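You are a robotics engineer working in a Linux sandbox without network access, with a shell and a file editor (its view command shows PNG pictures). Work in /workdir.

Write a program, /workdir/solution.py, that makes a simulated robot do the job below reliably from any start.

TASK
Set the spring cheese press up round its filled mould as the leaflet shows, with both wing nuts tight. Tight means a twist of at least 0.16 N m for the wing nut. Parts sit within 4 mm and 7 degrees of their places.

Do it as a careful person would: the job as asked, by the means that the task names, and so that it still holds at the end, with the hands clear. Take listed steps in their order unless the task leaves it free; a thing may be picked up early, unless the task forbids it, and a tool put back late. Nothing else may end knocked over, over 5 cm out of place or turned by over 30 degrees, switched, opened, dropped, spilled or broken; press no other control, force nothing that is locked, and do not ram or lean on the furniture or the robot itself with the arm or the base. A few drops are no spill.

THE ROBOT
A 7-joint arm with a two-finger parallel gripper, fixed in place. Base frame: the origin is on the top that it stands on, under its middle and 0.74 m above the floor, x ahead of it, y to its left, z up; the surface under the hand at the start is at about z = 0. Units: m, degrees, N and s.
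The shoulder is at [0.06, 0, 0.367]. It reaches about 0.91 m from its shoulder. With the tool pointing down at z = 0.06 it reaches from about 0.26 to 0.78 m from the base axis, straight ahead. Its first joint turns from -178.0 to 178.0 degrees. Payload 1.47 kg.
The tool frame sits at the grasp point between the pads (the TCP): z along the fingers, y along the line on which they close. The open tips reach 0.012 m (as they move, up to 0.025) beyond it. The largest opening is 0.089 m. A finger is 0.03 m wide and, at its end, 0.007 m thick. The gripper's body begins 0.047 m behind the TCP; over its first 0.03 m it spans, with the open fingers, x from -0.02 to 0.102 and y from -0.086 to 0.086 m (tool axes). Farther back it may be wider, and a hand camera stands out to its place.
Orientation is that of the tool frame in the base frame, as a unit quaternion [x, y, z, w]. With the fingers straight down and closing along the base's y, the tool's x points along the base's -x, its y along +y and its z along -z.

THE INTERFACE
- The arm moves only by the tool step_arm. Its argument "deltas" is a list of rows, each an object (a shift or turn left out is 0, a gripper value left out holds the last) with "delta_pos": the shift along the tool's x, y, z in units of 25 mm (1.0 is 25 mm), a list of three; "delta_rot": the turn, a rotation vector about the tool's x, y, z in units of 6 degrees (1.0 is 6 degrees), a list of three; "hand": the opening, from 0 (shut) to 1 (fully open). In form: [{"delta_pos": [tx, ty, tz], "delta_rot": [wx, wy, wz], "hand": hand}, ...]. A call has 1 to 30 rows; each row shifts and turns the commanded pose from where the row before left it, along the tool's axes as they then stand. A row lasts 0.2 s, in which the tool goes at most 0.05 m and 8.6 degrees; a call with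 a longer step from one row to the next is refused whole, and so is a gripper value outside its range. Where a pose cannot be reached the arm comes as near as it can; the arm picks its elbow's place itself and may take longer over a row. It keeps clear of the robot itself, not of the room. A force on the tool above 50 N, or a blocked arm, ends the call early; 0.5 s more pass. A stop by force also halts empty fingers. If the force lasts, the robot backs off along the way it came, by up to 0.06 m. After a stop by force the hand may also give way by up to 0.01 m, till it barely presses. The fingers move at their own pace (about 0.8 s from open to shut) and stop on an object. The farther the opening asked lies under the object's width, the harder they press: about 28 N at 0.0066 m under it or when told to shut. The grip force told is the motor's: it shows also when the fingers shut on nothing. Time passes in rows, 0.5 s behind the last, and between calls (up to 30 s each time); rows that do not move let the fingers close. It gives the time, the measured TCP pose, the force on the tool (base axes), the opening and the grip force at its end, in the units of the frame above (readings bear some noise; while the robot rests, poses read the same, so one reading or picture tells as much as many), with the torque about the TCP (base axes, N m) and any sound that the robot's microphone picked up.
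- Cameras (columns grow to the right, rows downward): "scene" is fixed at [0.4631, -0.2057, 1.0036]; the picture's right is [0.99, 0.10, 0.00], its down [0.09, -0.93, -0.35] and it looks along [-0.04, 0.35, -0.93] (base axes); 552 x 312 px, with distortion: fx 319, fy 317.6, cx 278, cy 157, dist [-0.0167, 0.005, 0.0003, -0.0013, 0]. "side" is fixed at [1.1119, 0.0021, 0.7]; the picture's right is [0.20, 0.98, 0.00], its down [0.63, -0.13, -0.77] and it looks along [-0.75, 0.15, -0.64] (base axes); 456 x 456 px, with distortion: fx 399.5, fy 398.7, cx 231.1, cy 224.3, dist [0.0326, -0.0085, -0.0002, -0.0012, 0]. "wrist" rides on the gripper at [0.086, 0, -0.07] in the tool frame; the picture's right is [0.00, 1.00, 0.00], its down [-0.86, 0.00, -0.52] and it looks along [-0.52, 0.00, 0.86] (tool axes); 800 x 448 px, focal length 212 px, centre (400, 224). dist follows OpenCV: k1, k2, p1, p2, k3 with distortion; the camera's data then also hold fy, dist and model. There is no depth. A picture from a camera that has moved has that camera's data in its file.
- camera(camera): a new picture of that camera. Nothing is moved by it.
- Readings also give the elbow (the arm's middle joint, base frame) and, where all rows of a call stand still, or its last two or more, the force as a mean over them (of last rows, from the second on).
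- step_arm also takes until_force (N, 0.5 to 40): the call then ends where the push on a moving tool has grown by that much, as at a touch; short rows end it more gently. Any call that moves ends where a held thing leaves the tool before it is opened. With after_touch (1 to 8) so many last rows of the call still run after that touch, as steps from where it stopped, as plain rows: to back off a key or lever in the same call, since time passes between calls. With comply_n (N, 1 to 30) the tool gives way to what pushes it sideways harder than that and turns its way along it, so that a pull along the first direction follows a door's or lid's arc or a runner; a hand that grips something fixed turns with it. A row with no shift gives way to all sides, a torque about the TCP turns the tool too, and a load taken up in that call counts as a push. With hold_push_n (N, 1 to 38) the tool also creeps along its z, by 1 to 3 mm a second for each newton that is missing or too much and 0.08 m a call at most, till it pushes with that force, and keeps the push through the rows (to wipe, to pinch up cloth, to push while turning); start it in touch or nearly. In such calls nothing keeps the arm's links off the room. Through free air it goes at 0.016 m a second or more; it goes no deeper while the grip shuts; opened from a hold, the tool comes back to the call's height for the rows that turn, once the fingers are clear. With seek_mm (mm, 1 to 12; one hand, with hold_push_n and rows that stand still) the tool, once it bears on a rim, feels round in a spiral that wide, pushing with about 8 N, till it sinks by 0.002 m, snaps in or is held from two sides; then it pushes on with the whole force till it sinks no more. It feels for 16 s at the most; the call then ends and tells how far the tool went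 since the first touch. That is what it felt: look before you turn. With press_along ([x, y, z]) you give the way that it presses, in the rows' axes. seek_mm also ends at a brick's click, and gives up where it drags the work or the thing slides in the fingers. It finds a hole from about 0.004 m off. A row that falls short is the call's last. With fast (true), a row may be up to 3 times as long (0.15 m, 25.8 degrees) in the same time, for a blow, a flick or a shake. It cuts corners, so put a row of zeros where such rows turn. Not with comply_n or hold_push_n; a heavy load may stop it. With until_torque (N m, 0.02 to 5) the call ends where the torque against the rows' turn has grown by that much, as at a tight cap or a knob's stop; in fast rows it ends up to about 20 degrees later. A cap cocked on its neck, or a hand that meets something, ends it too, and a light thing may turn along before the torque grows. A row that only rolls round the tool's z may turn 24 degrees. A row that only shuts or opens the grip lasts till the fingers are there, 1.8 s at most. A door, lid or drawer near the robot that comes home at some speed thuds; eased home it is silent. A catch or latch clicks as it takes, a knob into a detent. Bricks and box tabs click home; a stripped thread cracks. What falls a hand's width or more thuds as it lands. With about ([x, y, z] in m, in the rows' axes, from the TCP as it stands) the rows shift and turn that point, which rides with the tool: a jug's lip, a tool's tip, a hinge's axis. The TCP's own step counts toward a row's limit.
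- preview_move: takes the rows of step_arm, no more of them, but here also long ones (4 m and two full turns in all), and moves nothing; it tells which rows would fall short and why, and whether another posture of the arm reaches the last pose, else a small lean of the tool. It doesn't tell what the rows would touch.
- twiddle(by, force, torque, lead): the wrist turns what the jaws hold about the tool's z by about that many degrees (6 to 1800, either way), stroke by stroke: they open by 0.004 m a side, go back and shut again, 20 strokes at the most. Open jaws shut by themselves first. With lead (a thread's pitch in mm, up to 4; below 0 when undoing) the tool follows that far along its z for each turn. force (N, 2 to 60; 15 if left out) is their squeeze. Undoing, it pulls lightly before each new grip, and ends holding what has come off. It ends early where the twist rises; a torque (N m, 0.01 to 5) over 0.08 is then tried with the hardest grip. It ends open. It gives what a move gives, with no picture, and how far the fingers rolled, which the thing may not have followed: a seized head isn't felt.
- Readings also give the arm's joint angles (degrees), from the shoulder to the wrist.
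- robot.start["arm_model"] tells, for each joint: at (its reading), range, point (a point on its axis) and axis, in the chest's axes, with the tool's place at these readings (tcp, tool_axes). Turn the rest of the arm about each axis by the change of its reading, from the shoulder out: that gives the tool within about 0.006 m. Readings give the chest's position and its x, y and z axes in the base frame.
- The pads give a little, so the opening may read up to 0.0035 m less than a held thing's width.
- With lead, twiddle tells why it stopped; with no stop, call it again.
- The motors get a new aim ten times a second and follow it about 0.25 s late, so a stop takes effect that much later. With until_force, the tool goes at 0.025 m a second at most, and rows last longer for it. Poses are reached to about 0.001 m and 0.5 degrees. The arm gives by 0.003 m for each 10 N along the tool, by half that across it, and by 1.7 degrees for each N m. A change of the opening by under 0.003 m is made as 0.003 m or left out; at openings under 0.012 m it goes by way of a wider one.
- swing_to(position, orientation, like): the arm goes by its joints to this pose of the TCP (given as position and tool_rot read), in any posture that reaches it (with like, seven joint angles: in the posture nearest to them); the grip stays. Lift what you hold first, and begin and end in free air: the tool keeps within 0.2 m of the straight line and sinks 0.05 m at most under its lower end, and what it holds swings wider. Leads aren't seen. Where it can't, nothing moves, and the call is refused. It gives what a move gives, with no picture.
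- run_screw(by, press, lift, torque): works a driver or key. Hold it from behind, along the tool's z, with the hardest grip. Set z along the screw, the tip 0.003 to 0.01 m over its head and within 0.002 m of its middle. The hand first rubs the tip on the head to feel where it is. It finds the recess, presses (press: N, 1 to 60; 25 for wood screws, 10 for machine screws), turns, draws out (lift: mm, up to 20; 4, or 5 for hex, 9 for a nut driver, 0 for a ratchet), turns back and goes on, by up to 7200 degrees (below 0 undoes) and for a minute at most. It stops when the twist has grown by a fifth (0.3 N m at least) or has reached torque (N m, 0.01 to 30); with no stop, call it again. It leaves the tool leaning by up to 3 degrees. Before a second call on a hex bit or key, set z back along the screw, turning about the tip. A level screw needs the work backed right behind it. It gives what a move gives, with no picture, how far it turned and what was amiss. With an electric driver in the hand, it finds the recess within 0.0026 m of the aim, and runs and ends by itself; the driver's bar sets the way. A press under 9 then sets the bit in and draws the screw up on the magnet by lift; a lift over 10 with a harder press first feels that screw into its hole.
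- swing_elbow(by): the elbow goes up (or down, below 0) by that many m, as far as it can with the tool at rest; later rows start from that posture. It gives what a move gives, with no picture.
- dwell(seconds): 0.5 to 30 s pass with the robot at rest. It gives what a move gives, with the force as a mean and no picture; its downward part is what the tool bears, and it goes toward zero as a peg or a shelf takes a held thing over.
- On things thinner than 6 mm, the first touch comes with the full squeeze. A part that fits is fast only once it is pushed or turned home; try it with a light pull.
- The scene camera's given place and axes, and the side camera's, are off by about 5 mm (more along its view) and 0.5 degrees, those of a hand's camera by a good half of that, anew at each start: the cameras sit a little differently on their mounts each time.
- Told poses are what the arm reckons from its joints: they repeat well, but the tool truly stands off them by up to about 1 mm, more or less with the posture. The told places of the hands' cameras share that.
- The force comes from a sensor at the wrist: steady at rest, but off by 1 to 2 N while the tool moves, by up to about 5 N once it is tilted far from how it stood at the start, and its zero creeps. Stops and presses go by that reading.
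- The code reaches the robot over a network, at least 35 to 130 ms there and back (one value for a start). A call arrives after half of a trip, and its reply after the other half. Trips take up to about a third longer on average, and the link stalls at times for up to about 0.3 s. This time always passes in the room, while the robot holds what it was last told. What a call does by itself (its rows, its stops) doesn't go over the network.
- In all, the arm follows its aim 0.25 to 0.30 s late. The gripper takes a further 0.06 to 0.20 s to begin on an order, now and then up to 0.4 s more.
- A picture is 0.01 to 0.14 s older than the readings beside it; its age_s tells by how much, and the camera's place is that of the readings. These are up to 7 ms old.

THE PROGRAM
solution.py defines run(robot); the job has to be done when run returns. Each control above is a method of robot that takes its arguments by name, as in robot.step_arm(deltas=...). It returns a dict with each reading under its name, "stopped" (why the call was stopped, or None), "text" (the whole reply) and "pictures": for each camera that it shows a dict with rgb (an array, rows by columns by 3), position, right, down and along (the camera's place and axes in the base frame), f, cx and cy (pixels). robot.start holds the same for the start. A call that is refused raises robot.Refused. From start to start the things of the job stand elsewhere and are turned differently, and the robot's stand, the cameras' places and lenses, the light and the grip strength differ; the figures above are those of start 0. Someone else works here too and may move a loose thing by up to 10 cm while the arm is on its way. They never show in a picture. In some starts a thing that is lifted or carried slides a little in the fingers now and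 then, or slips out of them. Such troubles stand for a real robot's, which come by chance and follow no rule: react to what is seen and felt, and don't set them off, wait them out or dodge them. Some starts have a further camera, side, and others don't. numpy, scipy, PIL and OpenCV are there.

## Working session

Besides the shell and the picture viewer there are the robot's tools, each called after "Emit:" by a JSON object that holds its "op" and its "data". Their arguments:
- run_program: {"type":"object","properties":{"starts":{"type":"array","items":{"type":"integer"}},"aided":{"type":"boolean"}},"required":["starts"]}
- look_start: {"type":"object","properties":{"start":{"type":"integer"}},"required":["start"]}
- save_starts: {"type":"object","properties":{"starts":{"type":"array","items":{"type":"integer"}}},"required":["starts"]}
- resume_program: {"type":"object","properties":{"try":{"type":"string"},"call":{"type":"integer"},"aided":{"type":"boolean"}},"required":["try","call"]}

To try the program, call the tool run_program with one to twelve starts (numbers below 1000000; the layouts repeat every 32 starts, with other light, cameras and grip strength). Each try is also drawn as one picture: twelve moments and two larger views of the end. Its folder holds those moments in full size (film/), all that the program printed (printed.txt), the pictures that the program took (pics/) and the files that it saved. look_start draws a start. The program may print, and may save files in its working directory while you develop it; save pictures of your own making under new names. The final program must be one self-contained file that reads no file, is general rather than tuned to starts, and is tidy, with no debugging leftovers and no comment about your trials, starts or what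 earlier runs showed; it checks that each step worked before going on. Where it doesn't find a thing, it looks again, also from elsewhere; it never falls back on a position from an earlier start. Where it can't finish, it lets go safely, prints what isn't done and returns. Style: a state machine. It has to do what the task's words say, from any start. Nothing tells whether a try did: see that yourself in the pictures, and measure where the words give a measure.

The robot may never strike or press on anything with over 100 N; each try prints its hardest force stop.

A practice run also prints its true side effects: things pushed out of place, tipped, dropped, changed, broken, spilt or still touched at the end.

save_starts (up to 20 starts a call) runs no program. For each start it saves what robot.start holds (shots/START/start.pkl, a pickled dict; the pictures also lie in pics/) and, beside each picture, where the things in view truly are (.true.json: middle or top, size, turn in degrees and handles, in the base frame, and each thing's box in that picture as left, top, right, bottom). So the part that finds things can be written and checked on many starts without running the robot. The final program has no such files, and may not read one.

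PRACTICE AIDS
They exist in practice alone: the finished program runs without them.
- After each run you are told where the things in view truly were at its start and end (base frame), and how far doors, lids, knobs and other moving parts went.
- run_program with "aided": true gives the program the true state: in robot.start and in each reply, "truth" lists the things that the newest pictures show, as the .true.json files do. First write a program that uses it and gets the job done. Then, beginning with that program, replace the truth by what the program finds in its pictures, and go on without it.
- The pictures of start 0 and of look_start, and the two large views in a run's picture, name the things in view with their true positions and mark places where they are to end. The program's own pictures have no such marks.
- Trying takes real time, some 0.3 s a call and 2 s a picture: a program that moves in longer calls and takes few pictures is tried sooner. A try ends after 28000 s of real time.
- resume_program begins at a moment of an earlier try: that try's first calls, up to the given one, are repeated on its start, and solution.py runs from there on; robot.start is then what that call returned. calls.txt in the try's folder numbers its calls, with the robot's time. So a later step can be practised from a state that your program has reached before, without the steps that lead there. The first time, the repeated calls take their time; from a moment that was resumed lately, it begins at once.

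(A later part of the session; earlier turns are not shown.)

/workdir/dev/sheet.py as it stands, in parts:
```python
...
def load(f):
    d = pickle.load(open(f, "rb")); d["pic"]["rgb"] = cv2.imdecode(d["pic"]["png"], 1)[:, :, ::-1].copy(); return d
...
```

```bash
cd /workdir && cat src/c3_eyes.py src/x_debug.py
```

```text
# ---------------------------------------------------------------- finding things

def table_grid(views, reach, cell):
    """Points of the table, up to a reach beyond the places of the views."""
    places = np.array([view.camera.p[:2] for view in views])
    x, y = np.meshgrid(*(np.arange(low - reach, high + reach, cell) for low, high in zip(places.min(0), places.max(0))))
    return np.dstack([x, y, 0 * x])


def learn_table_colour(views, calibration):
    """The table is the large thing in view with the coolest colour."""
    warmth, light = np.array([view.warmth for view in views]), np.array([view.light for view in views])
    counts, levels = np.histogram(warmth[light > 3.7], np.arange(-0.5, 0.3, 0.01))
    counts = ndimage.gaussian_filter1d(counts.astype(float), 1.5)
    peaks = (counts == ndimage.maximum_filter1d(counts, 5)) & (counts > 0.15 * counts.max())
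    calibration.warmth = levels[np.argmax(peaks)] + 0.005
    calibration.light = np.median(light[np.abs(warmth - calibration.warmth) < 0.05])


def learn_mount(views, calibration):
    """Finds how the camera sits on its mount.

    The open fingers give its shift. Its turn is that by which the table's grain lies alike in all views."""
    told = views[0].told.inverse()(views[0].tool.p)
    seen = np.median([view.camera.inverse()(FingerFit(view).solve(2000).pose.p) for view in views], axis=0)

    def mount(turn):
        return Pose(told - rot(turn) @ seen, rot(turn))

    cell, turn = 1.5 * MM, np.zeros(3)
    calibration.mount = mount(turn)
    grid = table_grid(views, 0.35, cell)
    for pyramid in (1, 0):
        tops = []
        for view in views:
            pixels, eye = view.project(grid), view.camera.p
            table = cv2.erode((blur(view.warmth, 1.3) < calibration.warmth + 0.1).astype(np.float32), np.ones((5, 5)))
            good = ((sample(table, pixels) > 0.99) & (np.linalg.norm(grid - eye, axis=2) < 1.7 * eye[2])).astype(np.float32)
            light = sample(view.light, pixels) * good
            fine, coarse = (blur(light, sigma) / (blur(good, sigma) + 1e-4) for sigma in (1, 4))
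            tops.append(((128 + 127 * np.tanh(15 * (fine - coarse) * good)).astype(np.uint8),
                         cv2.erode(good.astype(np.uint8), np.ones((25, 25)))))
        matches = []
        for i, j in zip(*np.tril_indices(len(views), -1)):
            spots = cv2.goodFeaturesToTrack(tops[i][0], 60, 0.02, 15, mask=tops[i][1] & tops[j][1], blockSize=15)
            if spots is not None:
                others, found, _ = cv2.calcOpticalFlowPyrLK(tops[i][0], tops[j][0], spots, None, winSize=(31, 31), maxLevel=pyramid)
                matches.append([(view, view.project(grid[0, 0] + np.insert(cells[found > 0], 2, 0, axis=1) * cell))
                                for view, cells in ((views[i], spots), (views[j], others))])

        def misses(turn):
            calibration.mount = mount(turn)
            return np.concatenate([(a.on_table(in_a) - b.on_table(in_b))[:, :2].ravel() for (a, in_a), (b, in_b) in matches] + [turn * 0.1]) / MM

        turn = optimize.least_squares(misses, turn, loss="cauchy", f_scale=0.7, x_scale=MM).x
        calibration.mount = mount(turn)


class Chart:
    """The table from above, put together from several views."""
    CELL = 3 * MM

    def __init__(self, views):
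        self.views, self.grid = views, table_grid(views, 0.6, self.CELL)
        shown = self.weights(0, []) > 0
        self.bare = (self.layers(0, View.bare) * shown).max(0)
        self.covered = shown.any(0) * (1 - self.bare)

    def layers(self, height, image_of):
        return np.array([sample(image_of(view), view.project(self.grid + UP * height)) for view in self.views])

    def weights(self, height, things):
        """How well each view shows each cell."""
        slants = np.array([np.linalg.norm(self.grid - view.camera.p, axis=2) / view.camera.p[2] for view in self.views])
        return (self.layers(height, lambda view: view.open_table(things)) > 0.9) * ramp(slants, 2.6, 1.3)

    def gaps(self, solids):
        return np.array([gaps(solids, row) for row in self.grid])

    def peaks(self, scores, count):
        rows, columns = np.nonzero((scores == ndimage.maximum_filter(scores, 9)) & (scores > 0))
        order = np.argsort(-scores[rows, columns])[:count]
        return list(zip(rows[order], columns[order]))

    def footprints(self, kind, solids):
        """Likely poses of a large part, with their scores: the table is covered under it and bare round it."""
        size = np.arange(-90, 91) * self.CELL
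        cells = np.dstack([*np.meshgrid(size, size), np.zeros((len(size), len(size)))])
        best, yaws = np.zeros((2, *self.bare.shape))
        for yaw in [0] if kind.is_round else range(0, 360 if kind is LEAFLET else 180, 4):
            gap = gaps(Part(kind, Pose(np.zeros(3), spin(yaw))).solids()[:1], cells - UP)
            inside, band = (gap < -2 * MM) & (gap > -0.04), (gap > 4 * MM) & (gap < 0.016)
            zones = [(self.covered, inside), (self.bare, band)]
            if kind is LEAFLET:
                depth = cells @ level(yaw + 90) + kind.width / 2
                zones = [(self.covered, inside & (depth < 0.05)), (self.bare, band & (depth < 0)),
                         (self.bare, band & (depth > 0) & (depth < 0.04))]
            scores = np.prod([cv2.filter2D(image, -1, zone / zone.sum()) for image, zone in zones], 0)
            best, yaws = np.maximum(best, scores), np.where(scores > best, yaw, yaws)
        best *= self.gaps(solids) > 0.01
        return [(best[cell], [Pose(self.grid[cell], spin(yaws[cell]))]) for cell in self.peaks(best, 5)]

    def cue(self, kind, view):
        """Where a view shows a spot like a small part: brass for a nut, dark for a collar, sparkling for a spring."""
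        dark = ramp(surroundings(view.light) - view.light, 0.15, 0.5)
        grey = ramp(view.warmth - surroundings(view.warmth), 0.03, 0.14)
        return blur(view.likeness(kind) * {NUT: 1, COLLAR: dark, SPRING: grey * (1 - dark)}[kind], 1)

    def spots(self, kind, solids, things):
        """Likely places of a small part, with their scores and the poses that it may have there."""
        height = min(kind.height, kind.width) / 2
        weights = self.weights(height, things)
        cue = (self.layers(height, lambda view: self.cue(kind, view)) * weights).sum(0) / (weights.sum(0) + 0.5)
        scores = 1.7 * (blur(cue, 1.5) - blur(cue, 6)) * (blur(self.bare, 10) > 0.5) * (self.gaps(solids) > 4 * MM)
        return [(scores[cell], ways_to_rest(kind, self.grid[cell])) for cell in self.peaks(scores, 6)]


class Eyes:
    """Finds the parts in pictures and notes their poses in the world."""
    LEAST_MERIT = 0.17
    LEAST_QUALITY = {BASE: 0.17, DISH: 0.27, MOULD: 0.27, FOLLOWER: 0.25, BAR: 0.5, SPRING: 0.17, COLLAR: 0.2, NUT: 0.17}
    LEAST_ON_PRESS = (0.4, 0.27)    # for the large parts, and for those on a rod

    def __init__(self, arm, world):
        self.arm, self.world, self.calibration = arm, world, Calibration()

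    def look(self):
        return View(self.arm.picture(), self.arm.pose, self.arm.width, self.calibration)

    def placed(self, but=()):
        return [part for part in self.world.known() + [self.world.leaflet] if part.pose is not None and part not in but]

    def things(self, but=()):
        return [(part.pose, SHAPES[part.kind]) for part in self.placed(but)]

    def fit(self, part, prior, views, shift, turn, lift=0.3 * MM, tries=600):
        """Fits a resting part that may be off its prior pose by a shift, a turn round the upright, and a lift."""
        turn = 0 if part.kind.is_round and prior.lean < 20 else turn
        lean = np.degrees(lift / max(part.kind.length, 0.06))
        frame = Pose(prior(UP * part.kind.height / 2))
        return best_fit(part.kind, prior, frame, (shift, shift, lift, lean, lean, turn), views, self.things([part]), tries)

    def candidates(self, part, chart):
        """Poses that a part may have on the table, the likeliest first."""
        others = self.placed([part] + self.world.steps * (part is self.world.base))
        solids = [STAND_PLATE] + [solid for other in others for solid in other.solids()]
        large = part.kind.width > 0.025
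        found = []
        for score, priors in chart.footprints(part.kind, solids) if large else chart.spots(part.kind, solids, self.things()):
            fits = [self.fit(part, prior, chart.views, *((8 * MM, 3) if large else (4 * MM, 15))) for prior in priors]
            fit = max(fits, key=lambda fit: fit.quality)
            found.append((score * fit.quality, fit.pose))
        trace("  CANDIDATES", part.kind.name, [round(float(merit), 2) for merit, _ in found])
        return [pose for merit, pose in sorted(found, key=lambda entry: -entry[0]) if merit > self.LEAST_MERIT]

    def get_bearings(self, views):
        """Learns the camera and finds the base and the leaflet. Returns the chart of the views."""
        learn_table_colour(views, self.calibration)
        learn_mount(views, self.calibration)
        trace("  MOUNT", self.calibration.mount.p * 1e3, np.degrees(rotvec(self.calibration.mount.R)), self.calibration.warmth, self.calibration.light)
        world, chart = self.world, Chart(views)
        for part in (world.base, world.leaflet):
            for pose in self.candidates(part, chart)[:1]:
                turned = part.kind is BASE and part.pose is not None and abs(wrap(pose.yaw - part.pose.yaw)) > 90
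                world.place(part, pose @ Pose(np.zeros(3), spin(180 * turned)))
        return chart

    def search(self, views):
        """Finds the loose parts, the large ones first, and the bare spots between them."""
        world = self.world
        loose = [part for part in world.steps if not part.fitted]
        for part in loose:
            part.pose = None
        chart = self.get_bearings(views)
        for kind in (BAR, FOLLOWER, DISH, MOULD, NUT, COLLAR, SPRING):
            parts = [part for part in loose if part.kind is kind]
            poses = self.candidates(parts[0], chart) if parts else []
            for part in reversed(parts):    # if one of a pair is missing, it is the one that was last in the hand
                part.pose = poses[0] if poses else None
                poses = [pose for pose in poses if apart(Part(kind, pose).middle, part.middle) > 0.014]
        known = chart.gaps([STAND_PLATE] + [solid for part in self.placed() for solid in part.solids()]) < 0.03
        margin = ndimage.distance_transform_edt((blur(chart.bare, 2) > 0.5) | known) * chart.CELL
        spots = np.dstack([chart.grid, margin])[::10, ::10].reshape(-1, 4)
        world.bare_spots = spots[spots[:, 3] > 0.05]
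        trace("  FOUND", world)

    def accept(self, part, fit, least=None):
        """Notes a fit's pose if the fit is good, and says whether it is."""
        trace("  FIT", part.kind.name, fit)
        good = fit.quality > (least or self.LEAST_QUALITY[part.kind])
        if good:
            self.world.place(part, fit.pose)
        return good

    def find_on_press(self, part, priors, views):
        """Whether a part is seen near one of the given poses."""
        fits = [self.fit(part, prior, views, 4 * MM, 15, 3 * MM) for prior in priors]
        return self.accept(part, max(fits, key=lambda fit: fit.quality), self.LEAST_ON_PRESS[bool(part.rod)])

    def find(self, part, view):
        """Fits a part close to where it is believed to be; a small one may have tipped over."""
        kind = part.kind
        shift, turn = {BASE: (2 * MM, 1), BAR: (5 * MM, 4)}.get(kind, (5 * MM, 10))
        if part.on_table:
            fit = self.fit(part, part.at_rest(), [view], shift, turn, tries=2000)
            if part.rod and fit.quality < 0.45:
                others = [self.fit(part, prior, [view], shift, 15) for prior in ways_to_rest(kind, part.middle)]
                fit = max([fit] + [other for other in others if other.quality > 1.25 * fit.quality], key=lambda fit: fit.quality)
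        else:
            fit = self.fit(part, part.pose, [view], shift, turn, 2 * MM, 2000)
        if not self.accept(part, fit):
            raise Setback(f"the {kind.name} is not where it was")

    def in_hand(self, part, hold, view):
        """The held part's pose in the tool frame; it may have slid down or turned a little between the pads."""
        frame = Pose(view.tool(UP * 0.015), spin(heading(np.cross(UP, view.tool.R[:, 1]))))
        spread = (1.5 * MM, 0.7 * MM, 3 * MM, 1.5, 2, 1)
        if part.kind is DISH:
            spread = (2.5 * MM, 2.5 * MM, 3 * MM, 2, 2, 3)
        if part.rod:
            spread = (0.4 * MM, 0.5 * MM, 2 * MM, 0.5, 1, 8 if part.kind is NUT else 0)
        fit = best_fit(part.kind, view.tool @ hold, frame, spread, [view], self.things([part]), 2000)
        trace("  HAND", part.kind.name, fit)
        if fit.quality > self.LEAST_QUALITY[part.kind]:
            hold = view.tool.inverse() @ fit.pose
        view.in_the_way.append((view.tool @ hold, SHAPES[part.kind]))
        return hold

    def on_seat(self, part, view):
        """Whether a part is seen in its place in the press."""
        height = part.pose.p[2] if part.kind is NUT else part.kind.seat
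        part.pose = Pose(self.world.seat(part).p * FLAT + UP * height, spin(part.pose.yaw))
        self.find(self.world.base, view)
        prior = Pose(self.world.seat(part).p * FLAT + UP * height, part.pose.R)
        fit = self.fit(part, prior, [view], 0.6 * MM if part.rod else 2.5 * MM, 20 if part.kind is NUT else 1, 2 * MM, 2000)
        return self.accept(part, fit, self.LEAST_ON_PRESS[bool(part.rod)]) and self.world.seated(part)


import pickle as _pickle
np.set_printoptions(precision=4, suppress=True, linewidth=250)
_state = {"n": 0, "truth": [], "old": []}
def _err(kind, pose):
    t = true_near(kind, pose(UP * kind.height / 2), _state["truth"] + _state["old"] * (not any(t["name"] == _NAMES[kind.name] for t in _state["truth"]))) if _state["truth"] else None
    if not t: return f"at {np.round(pose(UP * kind.height / 2), 4)} yaw {pose.yaw:.0f} lean {pose.lean:.0f}"
    b = true_pose(kind, t); mid = UP * kind.height / 2
    return f"err {np.round((pose(mid) - b(mid)) * 1e3, 1)} yaw {0 if kind.is_round and pose.lean < 45 else wrap(pose.yaw - b.yaw, 180):.1f} lean {pose.lean:.0f}/{t['tilt']}"
def _text(x):
    if isinstance(x, Fit): return f"q {x.quality:.2f} " + _err(x.kind, x.pose)
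    if isinstance(x, World):
        keep = _state["truth"]; _state["truth"] = _state["old"]
        out = "".join(f"\n    {p.kind.name} " + (_err(p.kind, p.pose) if p.pose else "NONE") for p in [x.base, x.leaflet] + x.steps if not p.fitted)
        _state["truth"] = keep; return out
    return str(x)
def trace(*a):
    if a[0] == "STATE": _state["tag"] = f"{a[1]} {a[2]}"
    with open("log.txt", "a") as f: f.write(" ".join(map(_text, a)) + "\n")
def _logged(name):
    inner = getattr(Arm, name)
    def outer(self, *a, **k):
        try: return inner(self, *a, **k)
        finally:
            r = self.reply
            trace(f"  {r['time_s']:.1f} {name} p", self.pose.p, "e", np.round((self.pose.p - self.aim.p) * 1e3, 1), np.round(np.degrees(rotvec(self.pose.R @ self.aim.R.T)), 1), "F", self.force, "T", self.torque, "w", self.width, np.round(np.degrees(self.q)).astype(int), (self.stopped or "")[:70], r.get("sound", ""), list(k.items()) or "")
    setattr(Arm, name, outer)
_read = Arm.read
def _read2(self, reply): self.reply = reply; _read(self, reply)
Arm.read = _read2
for _n in ("follow", "swing", "set_jaws", "rest"): _logged(_n)
def _picture(self, tag=""):
    r = self.robot.camera(camera="wrist"); _state["n"] += 1; _state["truth"] = r.get("truth", [])
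    if _state["n"] == 1: trace("KEYS", list(r), list(r["pictures"]["wrist"]))
    if _state.get("tag", "").split()[0] not in ("survey", "look_round") or _state.get("prev", "") != _state.get("tag"): _state["old"] = []
    _state["prev"] = _state.get("tag")
    for t in _state["truth"]: _state["old"] = [o for o in _state["old"] if not (o["name"] == t["name"] and apart(o["centre"], t["centre"]) < 0.01)] + [t]
    pic = dict(r["pictures"]["wrist"]); pic["png"] = cv2.imencode(".png", pic.pop("rgb")[:, :, ::-1])[1]
    _pickle.dump(dict(pic=pic, truth=_state["truth"], width=self.width, tag=tag or _state.get("tag", ""), q=self.q, belief=_belief()), open(f"p{_state['n']:03d}.pkl", "wb"))
    trace("  PIC", _state["n"], tag)
    return r["pictures"]["wrist"]
Arm.picture = _picture
_NAMES = {"base": "press base", "drip dish": "drip dish", "mould": "filled cheese mould", "follower": "cheese follower", "cross bar": "cross bar", "spring": "press spring", "collar": "thrust collar", "wing nut": "wing nut", "leaflet": "cheese press leaflet"}
def true_pose(kind, t):
    c = np.array(t["centre"])
    if kind is BASE or kind is LEAFLET: return Pose(c * FLAT, spin(t["yaw"]))
    R = spin(t["yaw"]) @ rot([np.radians(t["tilt"] if t["tilt"] > 45 else 0), 0, 0])
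    return Pose(c - R[:, 2] * kind.height / 2, R)
def true_near(kind, p, truth=None):
    T = [t for t in (truth or _state["truth"]) if t["name"] == _NAMES[kind.name]]
    return min(T, key=lambda t: np.linalg.norm(np.array(t["centre"]) - p)) if T else None
_job_init = Job.__init__
def _job_init2(self, robot): _job_init(self, robot); _state["job"] = self
Job.__init__ = _job_init2
def _belief():
    j = _state["job"]; w = j.world; P = [w.base, w.leaflet] + w.steps
    return dict(parts=[(p.pose and (p.pose.p, p.pose.R), p.fitted) for p in P], part=P.index(j.part) if j.part else None, hold=j.hold and (j.hold.p, j.hold.R), tool=(j.arm.pose.p, j.arm.pose.R))
```

```bash
cd /workdir && cat src/d_job.py
```

```text
# ---------------------------------------------------------------- the job

TIGHT = 0.23              # N m, with a margin over the twist that is asked
FIRST_TURN = 120          # degrees, with which a nut takes the thread
STROKE_OPENING = 0.056    # clears the wings
LOOKOUT = 0.33            # a height at which the hand is above everything on the table
# Turn from the base's azimuth, reach, roll and tilt of the hand.
VIEWPOINTS = ((-35, 0.36, -60, 0), (-30, 0.43, 0, 31), (0, 0.46, 0, 31), (30, 0.43, 0, 31), (35, 0.36, 60, 0))


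class Job:
    """The state machine. Each state is a method that returns the next state, or None at the end."""
    MOST_SETBACKS = 8        # in one step
    MOST_STATES = 500
    MOST_GRASPS = 8

    def __init__(self, robot):
        self.robot, self.world, self.arm = robot, World(), Arm(robot)
        self.planner, self.eyes = Planner(self.arm.kin, self.world), Eyes(self.arm, self.world)
        self.part = None      # the part being worked on
        self.hold = None      # its pose in the tool frame while it is held
        self.grasp = None     # how it is taken
        self.then = None      # the state that follows the grasp
        self.fitting = None   # how it is put in
        self.setbacks = self.grasps = self.surveys = 0

    def run(self):
        state = self.look_round
        for count in itertools.count():
            if state is None:
                break
            try:
                trace("STATE", state.__name__, self.part and self.part.kind.name)
                state = state()
            except (Setback, self.robot.Refused, ValueError, cv2.error) as trouble:
                trace("SETBACK", trouble)
                print(f"{state.__name__}: {trouble}")
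                self.setbacks += 1
                self.planner.variety = self.setbacks / 2
                if state == self.finish:
                    break
                state = self.recover if self.setbacks < self.MOST_SETBACKS and count < self.MOST_STATES else self.finish
        undone = [f"{part.kind.name} not fitted" for part in self.world.steps if not part.fitted] + \
            ["wing nut not tight" for nut in self.world.nuts if not nut.tight]
        print("Not done: " + ", ".join(undone) if undone else "The press is set up, and both wing nuts are tight.")

    # ------------------------------------------------------------ going places

    def travel(self, goal, q):
        """Takes the hand, with what it holds, to a pose in free air."""
        arm = self.arm
        balls, but = np.vstack([finger_balls(arm.width), PALM_BALLS]), []
        if self.hold is not None:
            points = self.hold(self.part.hull())
            balls, but = np.vstack([balls, np.c_[points, np.zeros(len(points))]]), [self.part]
        (rise, fall), postures = self.planner.route(arm.q, q, balls, but)
        if rise > MM and not arm.shift(UP * rise) and self.hold is not None:
            self.check_hold()
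        for posture in postures[:-1]:
            arm.swing(posture)
        arm.swing(postures[-1], goal.shifted(UP * fall))
        if fall > MM:
            self.go(goal)

    def go(self, goal, pace=0.03, **options):
        if not self.arm.move(goal, pace, **options):
            raise Setback(self.arm.stopped or "the hand did not get there")

    def go_above(self, option):
        self.travel(option.pose.shifted(UP * option.rise), option.above)

    def look_from(self, options):
        """A list with the view from the best of the options; it is empty if none of them is within reach."""
        option = self.planner.best(options)
        if option is None:
            return []
        self.go_above(option)
        return [self.eyes.look()]

    # ------------------------------------------------------------ holding

    def squeezed(self):
        """The opening that is asked of the jaws for a firm grip."""
        return max(0.0, self.grasp.width - 0.012)

    def holding(self):
        return self.hold is not None and self.arm.width > self.squeezed() + 2.5 * MM

    def check_hold(self):
        if not self.holding() or abs(self.arm.width - self.grasp.width) > 4 * MM:
            raise Setback(f"the {self.part.kind.name} has slipped")

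    def let_go(self, opening, rise):
        self.part.pose, self.hold = self.arm.pose @ self.hold, None
        self.arm.set_jaws(opening)
        self.arm.shift(UP * rise)

    def best_fitting(self, hold):
        part, seat = self.part, self.world.seat(self.part)
        options = self.planner.placings(part, hold, seat, (0, 180) if part.kind is BAR else range(0, 360, 15))
        if part.kind is NUT:    # the wrist alone has to start the thread
            options = [option for option in options
                       if option.pose.lean > 165 and wrap(self.arm.kin.azimuth(seat.p) - option.pose.yaw) < 155 - FIRST_TURN]
        for option in options:
            option.cost = 2 * abs(option.pose.R[:, 1] @ seat.R[:, 1]) if part.rod else 0
        nested = [other for other in self.world.steps if other.kind is MOULD and part.kind is FOLLOWER]
        return self.planner.best(options, but=[part] + nested)

    def best_setting_down(self, hold, attitudes):
        """Where and how to put the held part on a bare spot of the table, in one of the given (axes, cost)."""
        hull, spots, margins = self.part.hull(), self.world.bare_spots[:, :3], self.world.bare_spots[:, 3]
        room = np.minimum(self.world.room(np.c_[spots, 0 * margins][:, None], [self.part]), margins) - self.part.kind.length / 2
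        reach = np.linalg.norm((spots - self.arm.kin.shoulder)[:, :2], axis=1)
        costs = np.abs(reach - 0.52) / 0.05 + np.maximum(0, 0.14 - room) / 0.02
        options = []
        for index in [index for index in np.argsort(costs) if room[index] > 0.02][:12]:
            for R, cost in attitudes:
                resting = Pose(spots[index] - UP * (hull @ R[2]).min(), R)
                options += [Option((resting @ hold.inverse()).turned(spin(yaw), spots[index]),
                                   min(self.grasp.width + 0.012, FULL_OPENING), costs[index] + cost) for yaw in range(0, 360, 30)]
        return self.planner.best(options, but=[self.part])

    def set_down(self, attitudes):
        option = self.best_setting_down(self.hold, attitudes)
        if option is None:
            raise Setback(f"there is no place to set the {self.part.kind.name} down")
        self.go_above(option)
        self.go(option.pose.shifted(UP * 0.025))
        self.arm.move(option.pose.shifted(-UP * 2 * MM), 2 * MM, until_force=3)
        self.let_go(option.opening, option.rise)

    def over_seat(self, height):
        """The tool pose, headed as it is now, that holds the part upright over its seat at a height."""
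        seat, now = self.world.seat(self.part), self.arm.aim @ self.hold
        yaw = now.yaw + wrap(seat.yaw - now.yaw, 180) if self.part.kind is BAR else now.yaw
        return Pose(seat.p * FLAT + UP * height, spin(yaw)) @ self.hold.inverse()

    def held_height(self):
        return (self.arm.pose @ self.hold).p[2]

    # ------------------------------------------------------------ states: finding

    def look_round(self):
        """Finds the base and the leaflet, from above everything and close to the robot."""
        arm, kin, world = self.arm, self.arm.kin, self.world
        arm.set_jaws(FULL_OPENING)
        arm.shift(UP * max(0, LOOKOUT - arm.pose.p[2]))
        views, start = [self.eyes.look()], kin.azimuth(arm.pose.p)
        middle, roll = np.clip(start, -25, 25) + (0, 15, -15)[self.setbacks % 3], np.copysign(155, arm.q[6])
        for turn in (-45, 0, 45)[::1 if start < middle else -1]:
            pose = Pose(kin.around(middle + turn, 0.38, LOOKOUT), down(middle + turn - roll))
            q = kin.solve(pose)
            if q is not None:
                arm.swing(q, pose)
                views.append(self.eyes.look())
        self.eyes.get_bearings(views)
        trace("  FOUND", world)
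        for part in (world.base, world.leaflet):
            if part.pose is None:
                raise Setback(f"the {part.kind.name} is not in sight")
        return self.survey

    def survey(self):
        """Looks over the table from several places round the base, other ones each time."""
        arm, kin = self.arm, self.arm.kin
        arm.set_jaws(FULL_OPENING)
        views, middle = [self.eyes.look()], kin.azimuth(self.world.base.pose.p)
        aside = (0, 1, -1)[self.surveys % 3]
        self.surveys += 1
        for turn, reach, roll, tilt in VIEWPOINTS[::1 if kin.azimuth(arm.pose.p) < middle else -1]:
            azimuth = min(middle + turn + 12 * aside, LAST_AZIMUTH)
            pose = Pose(kin.around(azimuth, reach, 0.31), down(azimuth + roll + 25 * aside, tilt))
            views += self.look_from([Option(pose, FULL_OPENING, rise=0)])
        self.eyes.search(views)
        return self.choose

    def choose(self):
        """Takes up the first step of the leaflet that is not done."""
        world = self.world
        todo = [part for part in world.steps if not part.fitted]
        if not todo:
            return self.tighten
        self.part = todo[0]
        if self.part.pose is None:
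            return self.inspect
        if any(part.pose is None for part in todo) and self.surveys < 3:
            return self.survey
        return self.plan

    # ------------------------------------------------------------ states: fetching

    def plan(self):
        """Chooses the grasp: one that fits the part, else one that stands it up, else one that moves it somewhere better."""
        part, planner = self.part, self.planner
        self.grasps += 1
        if self.grasps > self.MOST_GRASPS:
            self.grasps = 0
            raise Setback(f"the {part.kind.name} cannot be taken the right way")
        if part.upright:
            self.then = self.carry
            self.grasp = planner.best(planner.grasps(part), part,
                                      suits=lambda option: self.best_fitting(option.pose.inverse() @ part.pose))
        else:
            self.then = self.stand_up
            self.grasp = planner.best(planner.righting_grasps(part), part)
        if self.grasp is None:
            self.then = self.relocate
            self.grasp = planner.best(planner.grasps(part), part)
        if self.grasp is None:
            raise Setback(f"there is no room to take the {part.kind.name}")
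        return self.pick

    def pick(self):
        arm, part, grasp = self.arm, self.part, self.grasp
        arm.set_jaws(grasp.opening)
        self.go_above(grasp)
        pose = grasp.pose
        for rise in (max(0.03, part.kind.height - part.kind.tips_at + 0.012), 0):
            before = part.pose
            self.eyes.find(part, self.eyes.look())
            turn = 0 if part.kind.is_round and part.upright else wrap(part.pose.yaw - before.yaw)
            if apart(before.p, part.pose.p) > 8 * MM or abs(turn) > 12 or abs(before.lean - part.pose.lean) > 30:
                return self.plan
            pose = pose.turned(spin(turn), before.p).shifted((part.pose.p - before.p) * FLAT)
            self.go(pose.shifted(UP * rise), until_force=8)
        arm.set_jaws(self.squeezed())
        if abs(arm.width - grasp.width) > min(4 * MM, grasp.width / 2):
            arm.set_jaws(grasp.opening)
            raise Setback(f"the jaws missed the {part.kind.name}")
        self.hold = arm.pose.inverse() @ part.pose
        self.go(arm.aim.shifted(UP * 0.025), 0.015)
        overhang = 0.02 - gaps([STAND_PLATE], part.pose(part.hull())).min()
        if overhang > 0:
            self.go(arm.aim.shifted(level(heading(part.pose.p - [*STAND_PLATE[:2], 0])) * 1.4 * overhang))
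        self.check_hold()
        return self.then

    def relocate(self):
        self.set_down([(self.part.pose.R, 0)])
        self.eyes.find(self.part, self.eyes.look())
        return self.plan

    def stand_up(self):
        """Tips the lying part most of the way onto its underside; its weight does the rest."""
        part = self.part
        axis = np.cross(part.pose.R[:, 2], UP)
        turns = (75, 70, 65) if part.kind is NUT else (90, 85, 80)
        self.set_down([(rot(axis * np.radians(turn)) @ part.pose.R, (90 - turn) / 3) for turn in turns])
        part.pose = Pose(part.pose.p * FLAT, spin(part.pose.yaw))
        self.eyes.find(part, self.eyes.look())
        return self.plan

    def carry(self):
        self.fitting = self.best_fitting(self.hold)
        if self.fitting is None:
            raise Setback(f"there is no room to fit the {self.part.kind.name}")
        self.go_above(self.fitting)
        return self.align

    # ------------------------------------------------------------ states: fitting

    def align(self):
        """Sees the base and the held part in one picture, and brings the part over its seat."""
        base = self.world.base
        for height in (0.015, 0.004):
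            self.check_hold()
            view, before = self.eyes.look(), base.pose
            self.hold = self.eyes.in_hand(self.part, self.hold, view)
            self.eyes.find(base, view)
            if apart(before.p, base.pose.p) > 8 * MM or abs(wrap(base.pose.yaw - before.yaw)) > 5:
                return self.carry
            if (self.arm.pose @ self.hold).lean > 20:
                raise Setback(f"the {self.part.kind.name} has turned in the fingers")
            self.go(self.over_seat(self.part.kind.mouth + height), until_force=8)
            self.part.at_press = self.arm.pose @ self.hold
        return self.enter

    def enter(self):
        """Lowers the held part through the mouth of its seat, feeling round for the way in if it catches."""
        arm, kind = self.arm, self.part.kind
        inside = max(kind.mouth - 6 * MM, kind.seat)
        ahead = heading(np.cross(UP, arm.pose.R[:, 1]))
        probes = [(0, 0)] + [(radius, angle) for radius, count in ((1.3, 6), (2.6, 10), (3.9, 14)) for angle in np.arange(count) * 360 / count]
        for radius, angle in sorted(probes, key=lambda probe: probe[0] * (2 - abs(level(probe[1])[0]))):
            self.check_hold()
            aside = level(ahead + angle) * radius * MM
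            arm.move(self.over_seat(kind.mouth + 3 * MM).shifted(aside))
            arm.move(self.over_seat(inside - MM).shifted(aside), MM, until_force=7)
            trace("LOWER", radius, angle, (arm.pose @ self.hold).p, arm.force)
            if self.held_height() < inside + 2 * MM:
                return self.start_thread if kind is NUT else self.lower
            arm.shift(UP * 4 * MM)
        raise Setback(f"the {kind.name} does not go in")

    def lower(self):
        """Takes the part down to its seat and lets go; on the rods it may slide the rest of the way."""
        arm, seat = self.arm, self.part.kind.seat
        for _ in range(3):
            if self.held_height() > seat + 8 * MM:
                arm.shift(UP * (seat + 6 * MM - self.held_height()), 5 * MM, until_force=10)
            if seat + 2 * MM < self.held_height() < seat + 8 * MM:
                arm.shift(UP * (seat - MM - self.held_height()), 1.5 * MM, until_force=4)
        self.let_go(self.fitting.opening, self.fitting.rise)
        return self.check_fit

    def start_thread(self):
        self.arm.twist(FIRST_TURN, (self.arm.pose @ self.hold).p, pace=12, hold_push_n=4)
        self.let_go(STROKE_OPENING, 0.04)
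        return self.check_fit

    def check_fit(self):
        self.part.at_press = self.part.pose
        return self.note_fit if self.eyes.on_seat(self.part, self.eyes.look()) else self.inspect

    def inspect(self):
        """Looks for the part on the press, from several sides. If it is there but not in its place, it is taken again."""
        part, seat, views = self.part, self.world.seat(self.part), []
        if part.at_press is not None:
            self.arm.set_jaws(FULL_OPENING)
            for side in self.planner.random.uniform(0, 120) + np.array([0, 120, 240]):
                part.pose = part.at_press
                poses = [(Pose(seat.p * FLAT + UP * (ROD_TOP + 0.045), down(side + turn, tilt)), (abs(turn) + abs(tilt)) / 20)
                         for turn in (0, -30, 30) for tilt in (0, -20, 20)]
                for view in self.look_from([Option(pose, FULL_OPENING, cost, rise=0) for pose, cost in poses]):
                    if self.eyes.on_seat(part, view):
                        return self.note_fit
                    views.append(view)
        if views and self.eyes.find_on_press(part, [part.at_press, seat], views):
            return self.note_fit if self.world.seated(part) else self.plan
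        part.pose = None
        raise Setback(f"the {part.kind.name} is not in sight")

    def note_fit(self):
        self.part.fitted = True
        self.setbacks = self.grasps = self.planner.variety = 0
        return self.choose

    # ------------------------------------------------------------ states: tightening

    def tighten(self):
        """Runs the nuts down by turns, so that the cross bar stays level."""
        loose = [nut for nut in self.world.nuts if not nut.tight]
        if not loose:
            return self.finish
        self.part = min(loose, key=lambda nut: nut.turned)
        if self.part.turned > 20 * 360:
            raise Setback("the wing nut does not get tight")
        return self.run_down

    def run_down(self):
        """Turns a nut by its boss, about half a turn at a stroke, till it meets the collar."""
        arm, nut = self.arm, self.part
        azimuth = arm.kin.azimuth(self.world.seat(nut).p)

        def grip(yaw):
            height = nut.pose.p[2] + 4 * MM + tip_reach(NUT.width)
            return Pose(self.world.seat(nut).p * FLAT + UP * height, down(yaw + wrap(nut.pose.yaw - yaw, 180)))

        option = Option(grip(azimuth + 45), STROKE_OPENING, rise=0.04)
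        if self.planner.posture(option) == np.inf:
            raise Setback("the wing nut is out of reach")
        arm.set_jaws(STROKE_OPENING)
        self.go_above(option)
        nut.at_press = nut.pose
        if not self.eyes.on_seat(nut, self.eyes.look()):
            nut.pose = nut.at_press
            if self.setbacks > 1:
                nut.fitted = False
                raise Setback("the wing nut is not seen on its rod")
        self.go(grip(option.pose.yaw), until_force=6)
        axis = arm.aim.p * FLAT
        for stroke in range(4):
            if stroke:
                arm.twist(-180, axis)
            arm.set_jaws(0)
            if abs(arm.width - NUT.width) > 3 * MM:
                arm.set_jaws(STROKE_OPENING)
                raise Setback("the jaws missed the wing nut")
            start = wrap(arm.aim.yaw - azimuth)
            free = arm.twist(start + 90, axis, pace=12, until_torque=0.1)
            nut.tight = not free and self.snug(axis)
            turned = start - wrap(arm.pose.yaw - azimuth)
            trace("STROKE", nut.rod, arm.torque, arm.force, arm.width, nut.tight, round(turned))
            nut.pose, nut.turned = Pose(nut.pose.p - UP * PITCH * turned / 360, spin(arm.pose.yaw)), nut.turned + turned
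            axis = axis + arm.force * FLAT * 0.03 * MM
            arm.set_jaws(STROKE_OPENING)
            if not free:
                break
        arm.shift(UP * 0.04)
        return self.tighten

    def snug(self, axis):
        """Turns on in small steps, in which the pads come to bear on the wings. Returns whether the nut is tight."""
        for _ in range(22):
            self.arm.twist(2.5, axis)
            trace("SNUG", self.arm.torque, self.arm.force, self.arm.width)
            if self.arm.torque[2] > TIGHT:
                return True
        return False

    # ------------------------------------------------------------ states: trouble and the end

    def get_clear(self):
        """Lifts the hand off whatever it is at."""
        arm = self.arm
        arm.rest()
        if not self.holding():
            self.hold = None
        top = ROD_TOP if gaps(self.world.base.solids(), arm.pose.p) < 0.25 else 0.08
        arm.aim = arm.pose
        arm.shift(UP * np.clip(top + 0.07 - arm.pose.p[2], 0, 0.25), 0.015)

    def recover(self):
        if self.world.base.pose is not None:
            self.get_clear()
        if self.hold is not None:
            if self.setbacks == 1 and self.then == self.carry:
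                return self.carry
            self.set_down([(self.part.pose.R, 0)])
        return self.survey if self.world.base.pose and self.world.leaflet.pose else self.look_round

    def finish(self):
        """Leaves the hand empty and clear of the press."""
        if self.world.base.pose is not None:
            self.get_clear()
        if self.hold is not None:
            self.set_down([(self.part.pose.R, 0)])
        self.arm.shift(UP * max(0, 0.32 - self.arm.pose.p[2]))


def run(robot):
    Job(robot).run()
```

```bash
cd /workdir && cat dev/h.py dev/ed.py dev/summ.py dev/sheet.py dev/layouts.py; ls runs | tail -50; df -h /workdir | tail -1
```

```text
import sys, glob, pickle, time, json, os; sys.path.insert(0, "/workdir/dev")
src = "".join(open(f"/workdir/src/{n}.py").read() for n in ("a_geo", "b_arm", "c1_shapes", "c2_view", "c3_eyes"))
exec(compile(src, "src", "exec"))
x = open("/workdir/src/x_debug.py").read(); exec(x[x.index("_NAMES = "):x.index("_job_init")])
from sheet import load, sheet
np.set_printoptions(precision=2, suppress=True, linewidth=200)
def trace(*a): pass
KINDS = {k.name: k for k in SHAPES}
def pic(run, n, mount):
    d = load(f"/workdir/runs/{run}/p{n:03d}.pkl"); v = View(d["pic"], Pose(*d["belief"]["tool"]), d["width"], mount); v.rgb = d["pic"]["rgb"]; v.d = d; v.n = n
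    return v
def mount_of(run):
    f = f"/workdir/dev/mount_{run}.npy"
    if not os.path.exists(f):
        m = Calibration(); V = [pic(run, n, m) for n in range(1, 7)]; learn_table_colour(V, m); learn_mount(V, m); np.save(f, np.r_[m.mount.p, rotvec(m.mount.R), m.warmth, m.light])
    a = np.load(f); return Calibration(Pose(a[:3], rot(a[3:6])), a[6], a[7])
def world_of(v):
    w = World(); P = [w.base, w.leaflet] + w.steps; b = v.d["belief"]
    for p, (pose, fitted) in zip(P, b["parts"]): p.pose, p.fitted = pose and Pose(*pose), fitted
    return w, (P[b["part"]] if b["part"] is not None else None), b["hold"] and Pose(*b["hold"])
def overlay(v, items, things=(), zoom=3, half=75, at=None):
    c = v.project(at if at is not None else items[0][1](UP * items[0][0].height / 2)); x0, y0 = int(np.clip(c[0] - half, 0, 800 - 2 * half)), int(np.clip(c[1] - half, 0, 448 - 2 * half))
    im = cv2.resize(v.rgb[y0:y0 + 2 * half, x0:x0 + 2 * half], None, fx=zoom, fy=zoom, interpolation=cv2.INTER_CUBIC)
    for kind, pose, *col in items:
        for u in v.project(pose(v.edges(kind, pose, [t for t in things if t[1] is not SHAPES[kind] or np.linalg.norm(t[0].p - pose.p) > 0.02])[:, 0])):
            cv2.circle(im, tuple(np.round(((u - [x0, y0] + 0.5) * zoom - 0.5) * 16).astype(int)), 14, col[0] if col else (255, 0, 0), -1, cv2.LINE_AA, 4)
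    return im
RUNS = ["016_start1", "016_start6", "016_start10"] + [f"018_start{s}" for s in (2, 3, 5, 7, 8, 9, 12, 21)]
def truths(V):
    seen = []
    for v in V:
        for t in v.d["truth"]: seen[:] = [o for o in seen if not (o["name"] == t["name"] and apart(o["centre"], t["centre"]) < 0.01)] + [t]
    return [(k, true_pose(k, t)) for k in SHAPES for t in seen if t["name"] == _NAMES[k.name]]
def err(kind, a, b):
    mid = UP * kind.height / 2
    return np.r_[(a(mid) - b(mid)) * 1e3, 0 if kind.is_round else wrap(a.yaw - b.yaw, 180), np.degrees(np.arccos(np.clip(a.R[:, 2] @ b.R[:, 2], -1, 1)))]
class Ed:
    def __init__(self, name): self.p = f"/workdir/src/{name}.py"; self.s = open(self.p).read()
    def rep(self, a, b):
        assert self.s.count(a) == 1, (self.s.count(a), a)
        self.s = self.s.replace(a, b); open(self.p, "w").write(self.s)
    def between(self, a, b, new):
        i = self.s.index(a); j = self.s.index(b, i + 1)
        self.s = self.s[:i] + new + self.s[j:]; open(self.p, "w").write(self.s)
import sys, re, glob, numpy as np
for run in sorted(glob.glob(f"/workdir/runs/{sys.argv[1]}*")):
    try: L = open(run + "/log.txt").read().split("\n")
    except FileNotFoundError: continue
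    tag, probes, out, t = "", [], [], 0; fmax = (0, ""); tq = []
    for i, l in enumerate(L):
        if l.startswith("STATE"):
            tag = l[6:]
            if tag.startswith("enter"): probes.append([tag[6:9], 0])
            if tag.startswith(("inspect", "relocate")): out.append(f"{t} {tag}")
        m = re.match(r"  ([\d.]+) (follow|swing|set_jaws|rest) .* F \[([^\]]*)\] T \[([^\]]*)\]", l)
        if m:
            t = m[1]; f = np.linalg.norm(np.array(m[3].split(), float))
            if f > fmax[0]: fmax = (round(f, 1), f"{t} {tag}")
            if "thud" in l or "crack" in l: out.append(f"{t} {tag} SOUND " + l[-90:])
        if l.startswith("LOWER"): probes[-1][1] += 1
        if l.startswith("SETBACK"): out.append(f"{t} {tag}: {l}")
        if l.startswith("STROKE") and "True" in l: tq.append(re.search(r"\[([^\]]*)\]", l)[1].split()[2])
        m = re.match(r"  (FIT|HAND) (.*) q ([\d.]+) (err \[([^\]]*)\] yaw (\S+) lean (\d+)/(\d+))?", l)
        if m:
            bad = m[4] and (np.linalg.norm(np.array(m[5].split(), float)[:2]) > 3 or abs(float(m[5].split()[2])) > 4 or abs(float(m[6])) > 8 or abs(int(m[7]) - int(m[8])) > 5)
            if bad or float(m[3]) < 0.28: out.append(f"{t} {tag}: {l.strip()}")
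        m = re.match(r"    (.*?) (NONE|err \[([^\]]*)\] yaw (\S+) lean (\d+)/(\d+))", l)
        if m and (tag.startswith("survey") or m[1] in ("base", "leaflet")) and (m[2] == "NONE" or np.linalg.norm(np.array(m[3].split(), float)) > 6 or abs(int(m[5]) - int(m[6])) > 5 or abs(float(m[4])) > 15): out.append(f"{t} {tag}: {l.strip()}")
    print(run.split("/")[-1], "probes", " ".join(f"{a}{b}" for a, b in probes if b > 1) or "-", "| maxF", fmax, "| torques", tq)
    for o in out[:int(sys.argv[2]) if len(sys.argv) > 2 else 12]: print("    ", o[:170])
import sys, pickle, cv2, numpy as np, glob
def load(f):
    d = pickle.load(open(f, "rb")); d["pic"]["rgb"] = cv2.imdecode(d["pic"]["png"], 1)[:, :, ::-1].copy(); return d
def sheet(ims, cols, out="/tmp/sheet.png"):
    h = max(i.shape[0] for i in ims); w = max(i.shape[1] for i in ims)
    ims = [cv2.copyMakeBorder(i, 0, h - i.shape[0] + 2, 0, w - i.shape[1] + 2, cv2.BORDER_CONSTANT) for i in ims]
    while len(ims) % cols: ims.append(np.zeros_like(ims[0]))
    cv2.imwrite(out, np.vstack([np.hstack(ims[i:i + cols]) for i in range(0, len(ims), cols)])[:, :, ::-1])
if __name__ == "__main__":
    run, cols, mode = sys.argv[1], int(sys.argv[2]), sys.argv[3]
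    ims = []
    for n in sys.argv[4:]:
        d = load(f"/workdir/runs/{run}/p{int(n):03d}.pkl"); im = d["pic"]["rgb"]
        if mode == "mid": im = im[60:400, 230:570].copy()
        if mode == "zoom": im = cv2.resize(im[130:350, 290:510], None, fx=2, fy=2, interpolation=cv2.INTER_CUBIC)
        cv2.putText(im, f"{n} {d['tag']}", (4, 14), 0, 0.45, (255, 0, 0), 1); ims.append(im)
    sheet(ims, cols)
import sys, pickle, json, glob; sys.path.insert(0, "/workdir")
from solution import *
import solution as S
def layout(s):
    st = pickle.load(open(f"/workdir/shots/{s}/start.pkl", "rb")); T = []
    def add(ts):
        for t in ts:
            if not any(o["name"] == t["name"] and (apart(o["centre"], t["centre"]) < 0.01 or t["name"] == "cheese press leaflet") for o in T): T.append(t)
    for f in glob.glob(f"/workdir/shots/{s}/pics/*.true.json"):
        j = json.load(open(f)); add(j if isinstance(j, list) else j.get("things", j))
    for f in glob.glob(f"/workdir/runs/0*_start{s}/p00[1-6].pkl"):
        add([t for t in pickle.load(open(f, "rb")).get("truth", []) if t["name"] == "cheese press leaflet"])
    w = World()
    for kind in (BASE, LEAFLET, DISH, MOULD, FOLLOWER, BAR, SPRING, COLLAR, NUT):
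        for p, t in zip([p for p in [w.base, w.leaflet] + w.steps if p.kind is kind], [t for t in T if t["name"] == S._NAMES[kind.name]]): p.pose = true_pose(kind, t)
    return st, w, T
012_start0
013_start0
014_start0
015_start1
015_start10
015_start4
015_start6
016_start1
016_start10
016_start12
016_start21
016_start5
016_start6
017_start0
018_start12
018_start2
018_start21
018_start3
018_start5
018_start7
018_start8
018_start9
019_start0
019_start9
020_start0
020_start11
020_start4
020_start9
021_start13
021_start14
021_start15
021_start16
021_start17
021_start18
021_start19
021_start20
021_start22
021_start23
021_start24
021_start9
022_start19
022_start20
022_start25
022_start26
022_start27
022_start28
022_start29
022_start30
022_start31
022_start9
/dev/vda        252G  5.5G   76G   7% /
```

```bash
cd /workdir && cat dev/par.sh; cat > dev/b1.py <<'EOF'
from h import *
def groups(run):
    out = []
    for f in sorted(glob.glob(f"/workdir/runs/{run}/p*.pkl")):
        d = pickle.load(open(f, "rb")); n = int(f[-7:-4]); tag = d["tag"].split()[0]
        if tag in ("look_round", "survey"):
            if out and out[-1][0] == tag and out[-1][1][-1] == n - 1 and len(out[-1][1]) < (4 if tag == "look_round" else 6): out[-1][1].append(n)
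            else: out.append((tag, [n]))
    return out
if __name__ == "__main__":
    for run in sorted(glob.glob("/workdir/runs/02*")):
        print(run[14:], groups(run[14:]))
EOF
cd dev && python3 b1.py
```

```text
export OMP_NUM_THREADS=1 OPENBLAS_NUM_THREADS=1; python3 dev/t8.py "$1" 0 "$2" > /tmp/o0 2>&1 &  python3 dev/t8.py "$1" 1 "$2" > /tmp/o1 2>&1; wait; cat /tmp/o0 /tmp/o1; python3 dev/rep.py ${3:-2} sd
020_start0 [('look_round', [1, 2, 3, 4]), ('survey', [5, 6, 7, 8, 9, 10])]
020_start11 [('look_round', [1, 2, 3, 4]), ('survey', [5, 6, 7, 8, 9, 10])]
020_start4 [('look_round', [1, 2, 3, 4]), ('survey', [5, 6, 7, 8, 9, 10]), ('survey', [28, 29, 30, 31, 32, 33])]
020_start9 [('look_round', [1, 2, 3, 4]), ('survey', [5, 6, 7, 8, 9, 10]), ('survey', [28, 29, 30, 31, 32, 33]), ('survey', [67, 68, 69, 70, 71, 72]), ('survey', [73])]
021_start13 [('look_round', [1, 2, 3, 4]), ('survey', [5, 6, 7, 8, 9, 10]), ('survey', [33, 34, 35, 36, 37, 38])]
021_start14 [('look_round', [1, 2, 3, 4]), ('survey', [5, 6, 7, 8, 9, 10]), ('survey', [28, 29, 30, 31, 32, 33]), ('survey', [46, 47, 48, 49, 50, 51]), ('survey', [54, 55, 56, 57, 58, 59])]
021_start15 [('look_round', [1, 2, 3, 4]), ('survey', [5, 6, 7, 8, 9, 10]), ('survey', [13, 14, 15, 16, 17, 18]), ('survey', [26, 27, 28, 29, 30, 31]), ('survey', [39, 40, 41, 42, 43, 44])]
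021_start16 [('look_round', [1, 2, 3, 4]), ('survey', [5, 6, 7, 8, 9, 10])]
021_start17 [('look_round', [1, 2, 3, 4]), ('survey', [5, 6, 7, 8, 9, 10])]
021_start18 [('look_round', [1, 2, 3, 4]), ('survey', [5, 6, 7, 8, 9, 10])]
021_start19 [('look_round', [1, 2, 3, 4]), ('survey', [5, 6, 7, 8, 9, 10]), ('survey', [70, 71, 72, 73, 74, 75]), ('survey', [76])]
021_start20 [('look_round', [1, 2, 3, 4]), ('survey', [5, 6, 7, 8, 9, 10])]
021_start22 [('look_round', [1, 2, 3, 4]), ('survey', [5, 6, 7, 8, 9, 10]), ('survey', [61, 62, 63, 64, 65, 66])]
021_start23 [('look_round', [1, 2, 3, 4]), ('survey', [5, 6, 7, 8, 9, 10])]
021_start24 [('look_round', [1, 2, 3, 4]), ('survey', [5, 6, 7, 8, 9, 10]), ('survey', [18, 19, 20, 21, 22, 23])]
021_start9 [('look_round', [1, 2, 3, 4])]
022_start19 [('look_round', [1, 2, 3, 4]), ('survey', [5, 6, 7, 8, 9, 10]), ('survey', [65, 66, 67, 68, 69, 70])]
022_start20 [('look_round', [1, 2, 3, 4]), ('survey', [5, 6, 7, 8, 9, 10]), ('survey', [11, 12, 13, 14, 15, 16]), ('survey', [17, 18, 19, 20, 21, 22]), ('survey', [23, 24, 25, 26, 27, 28]), ('survey', [49, 50, 51, 52, 53, 54])]
022_start25 [('look_round', [1, 2, 3, 4]), ('look_round', [5, 6, 7, 8]), ('survey', [9, 10, 11, 12, 13, 14]), ('survey', [37, 38, 39, 40, 41, 42]), ('survey', [68, 69, 70, 71, 72, 73]), ('survey', [87, 88, 89, 90, 91, 92]), ('survey', [96, 97, 98, 99, 100, 101]), ('survey', [111, 112, 113, 114, 115, 116]), ('survey', [119, 120, 121, 122, 123, 124]), ('survey', [127, 128, 129, 130, 131, 132]), ('survey', [133, 134, 135, 136, 137, 138])]
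022_start26 [('look_round', [1, 2, 3, 4]), ('survey', [5, 6, 7, 8, 9, 10])]
022_start27 [('look_round', [1, 2, 3, 4]), ('survey', [5, 6, 7, 8, 9, 10]), ('survey', [28, 29, 30, 31, 32, 33]), ('survey', [73, 74, 75, 76, 77, 78])]
022_start28 [('look_round', [1, 2, 3, 4]), ('survey', [5, 6, 7, 8, 9, 10]), ('survey', [18, 19, 20, 21, 22, 23])]
022_start29 [('look_round', [1, 2, 3, 4]), ('look_round', [5, 6, 7, 8]), ('survey', [9, 10, 11, 12, 13, 14])]
022_start30 [('look_round', [1, 2, 3, 4]), ('survey', [5, 6, 7, 8, 9, 10])]
022_start31 [('look_round', [1, 2, 3, 4]), ('survey', [5, 6, 7, 8, 9, 10])]
022_start9 [('look_round', [1, 2, 3, 4]), ('survey', [5, 6, 7, 8, 9, 10])]
```

```bash
cd /workdir && python3 dev/sheet.py 022_start29 2 full 1 2 3 4
```

```text
(no output)
```

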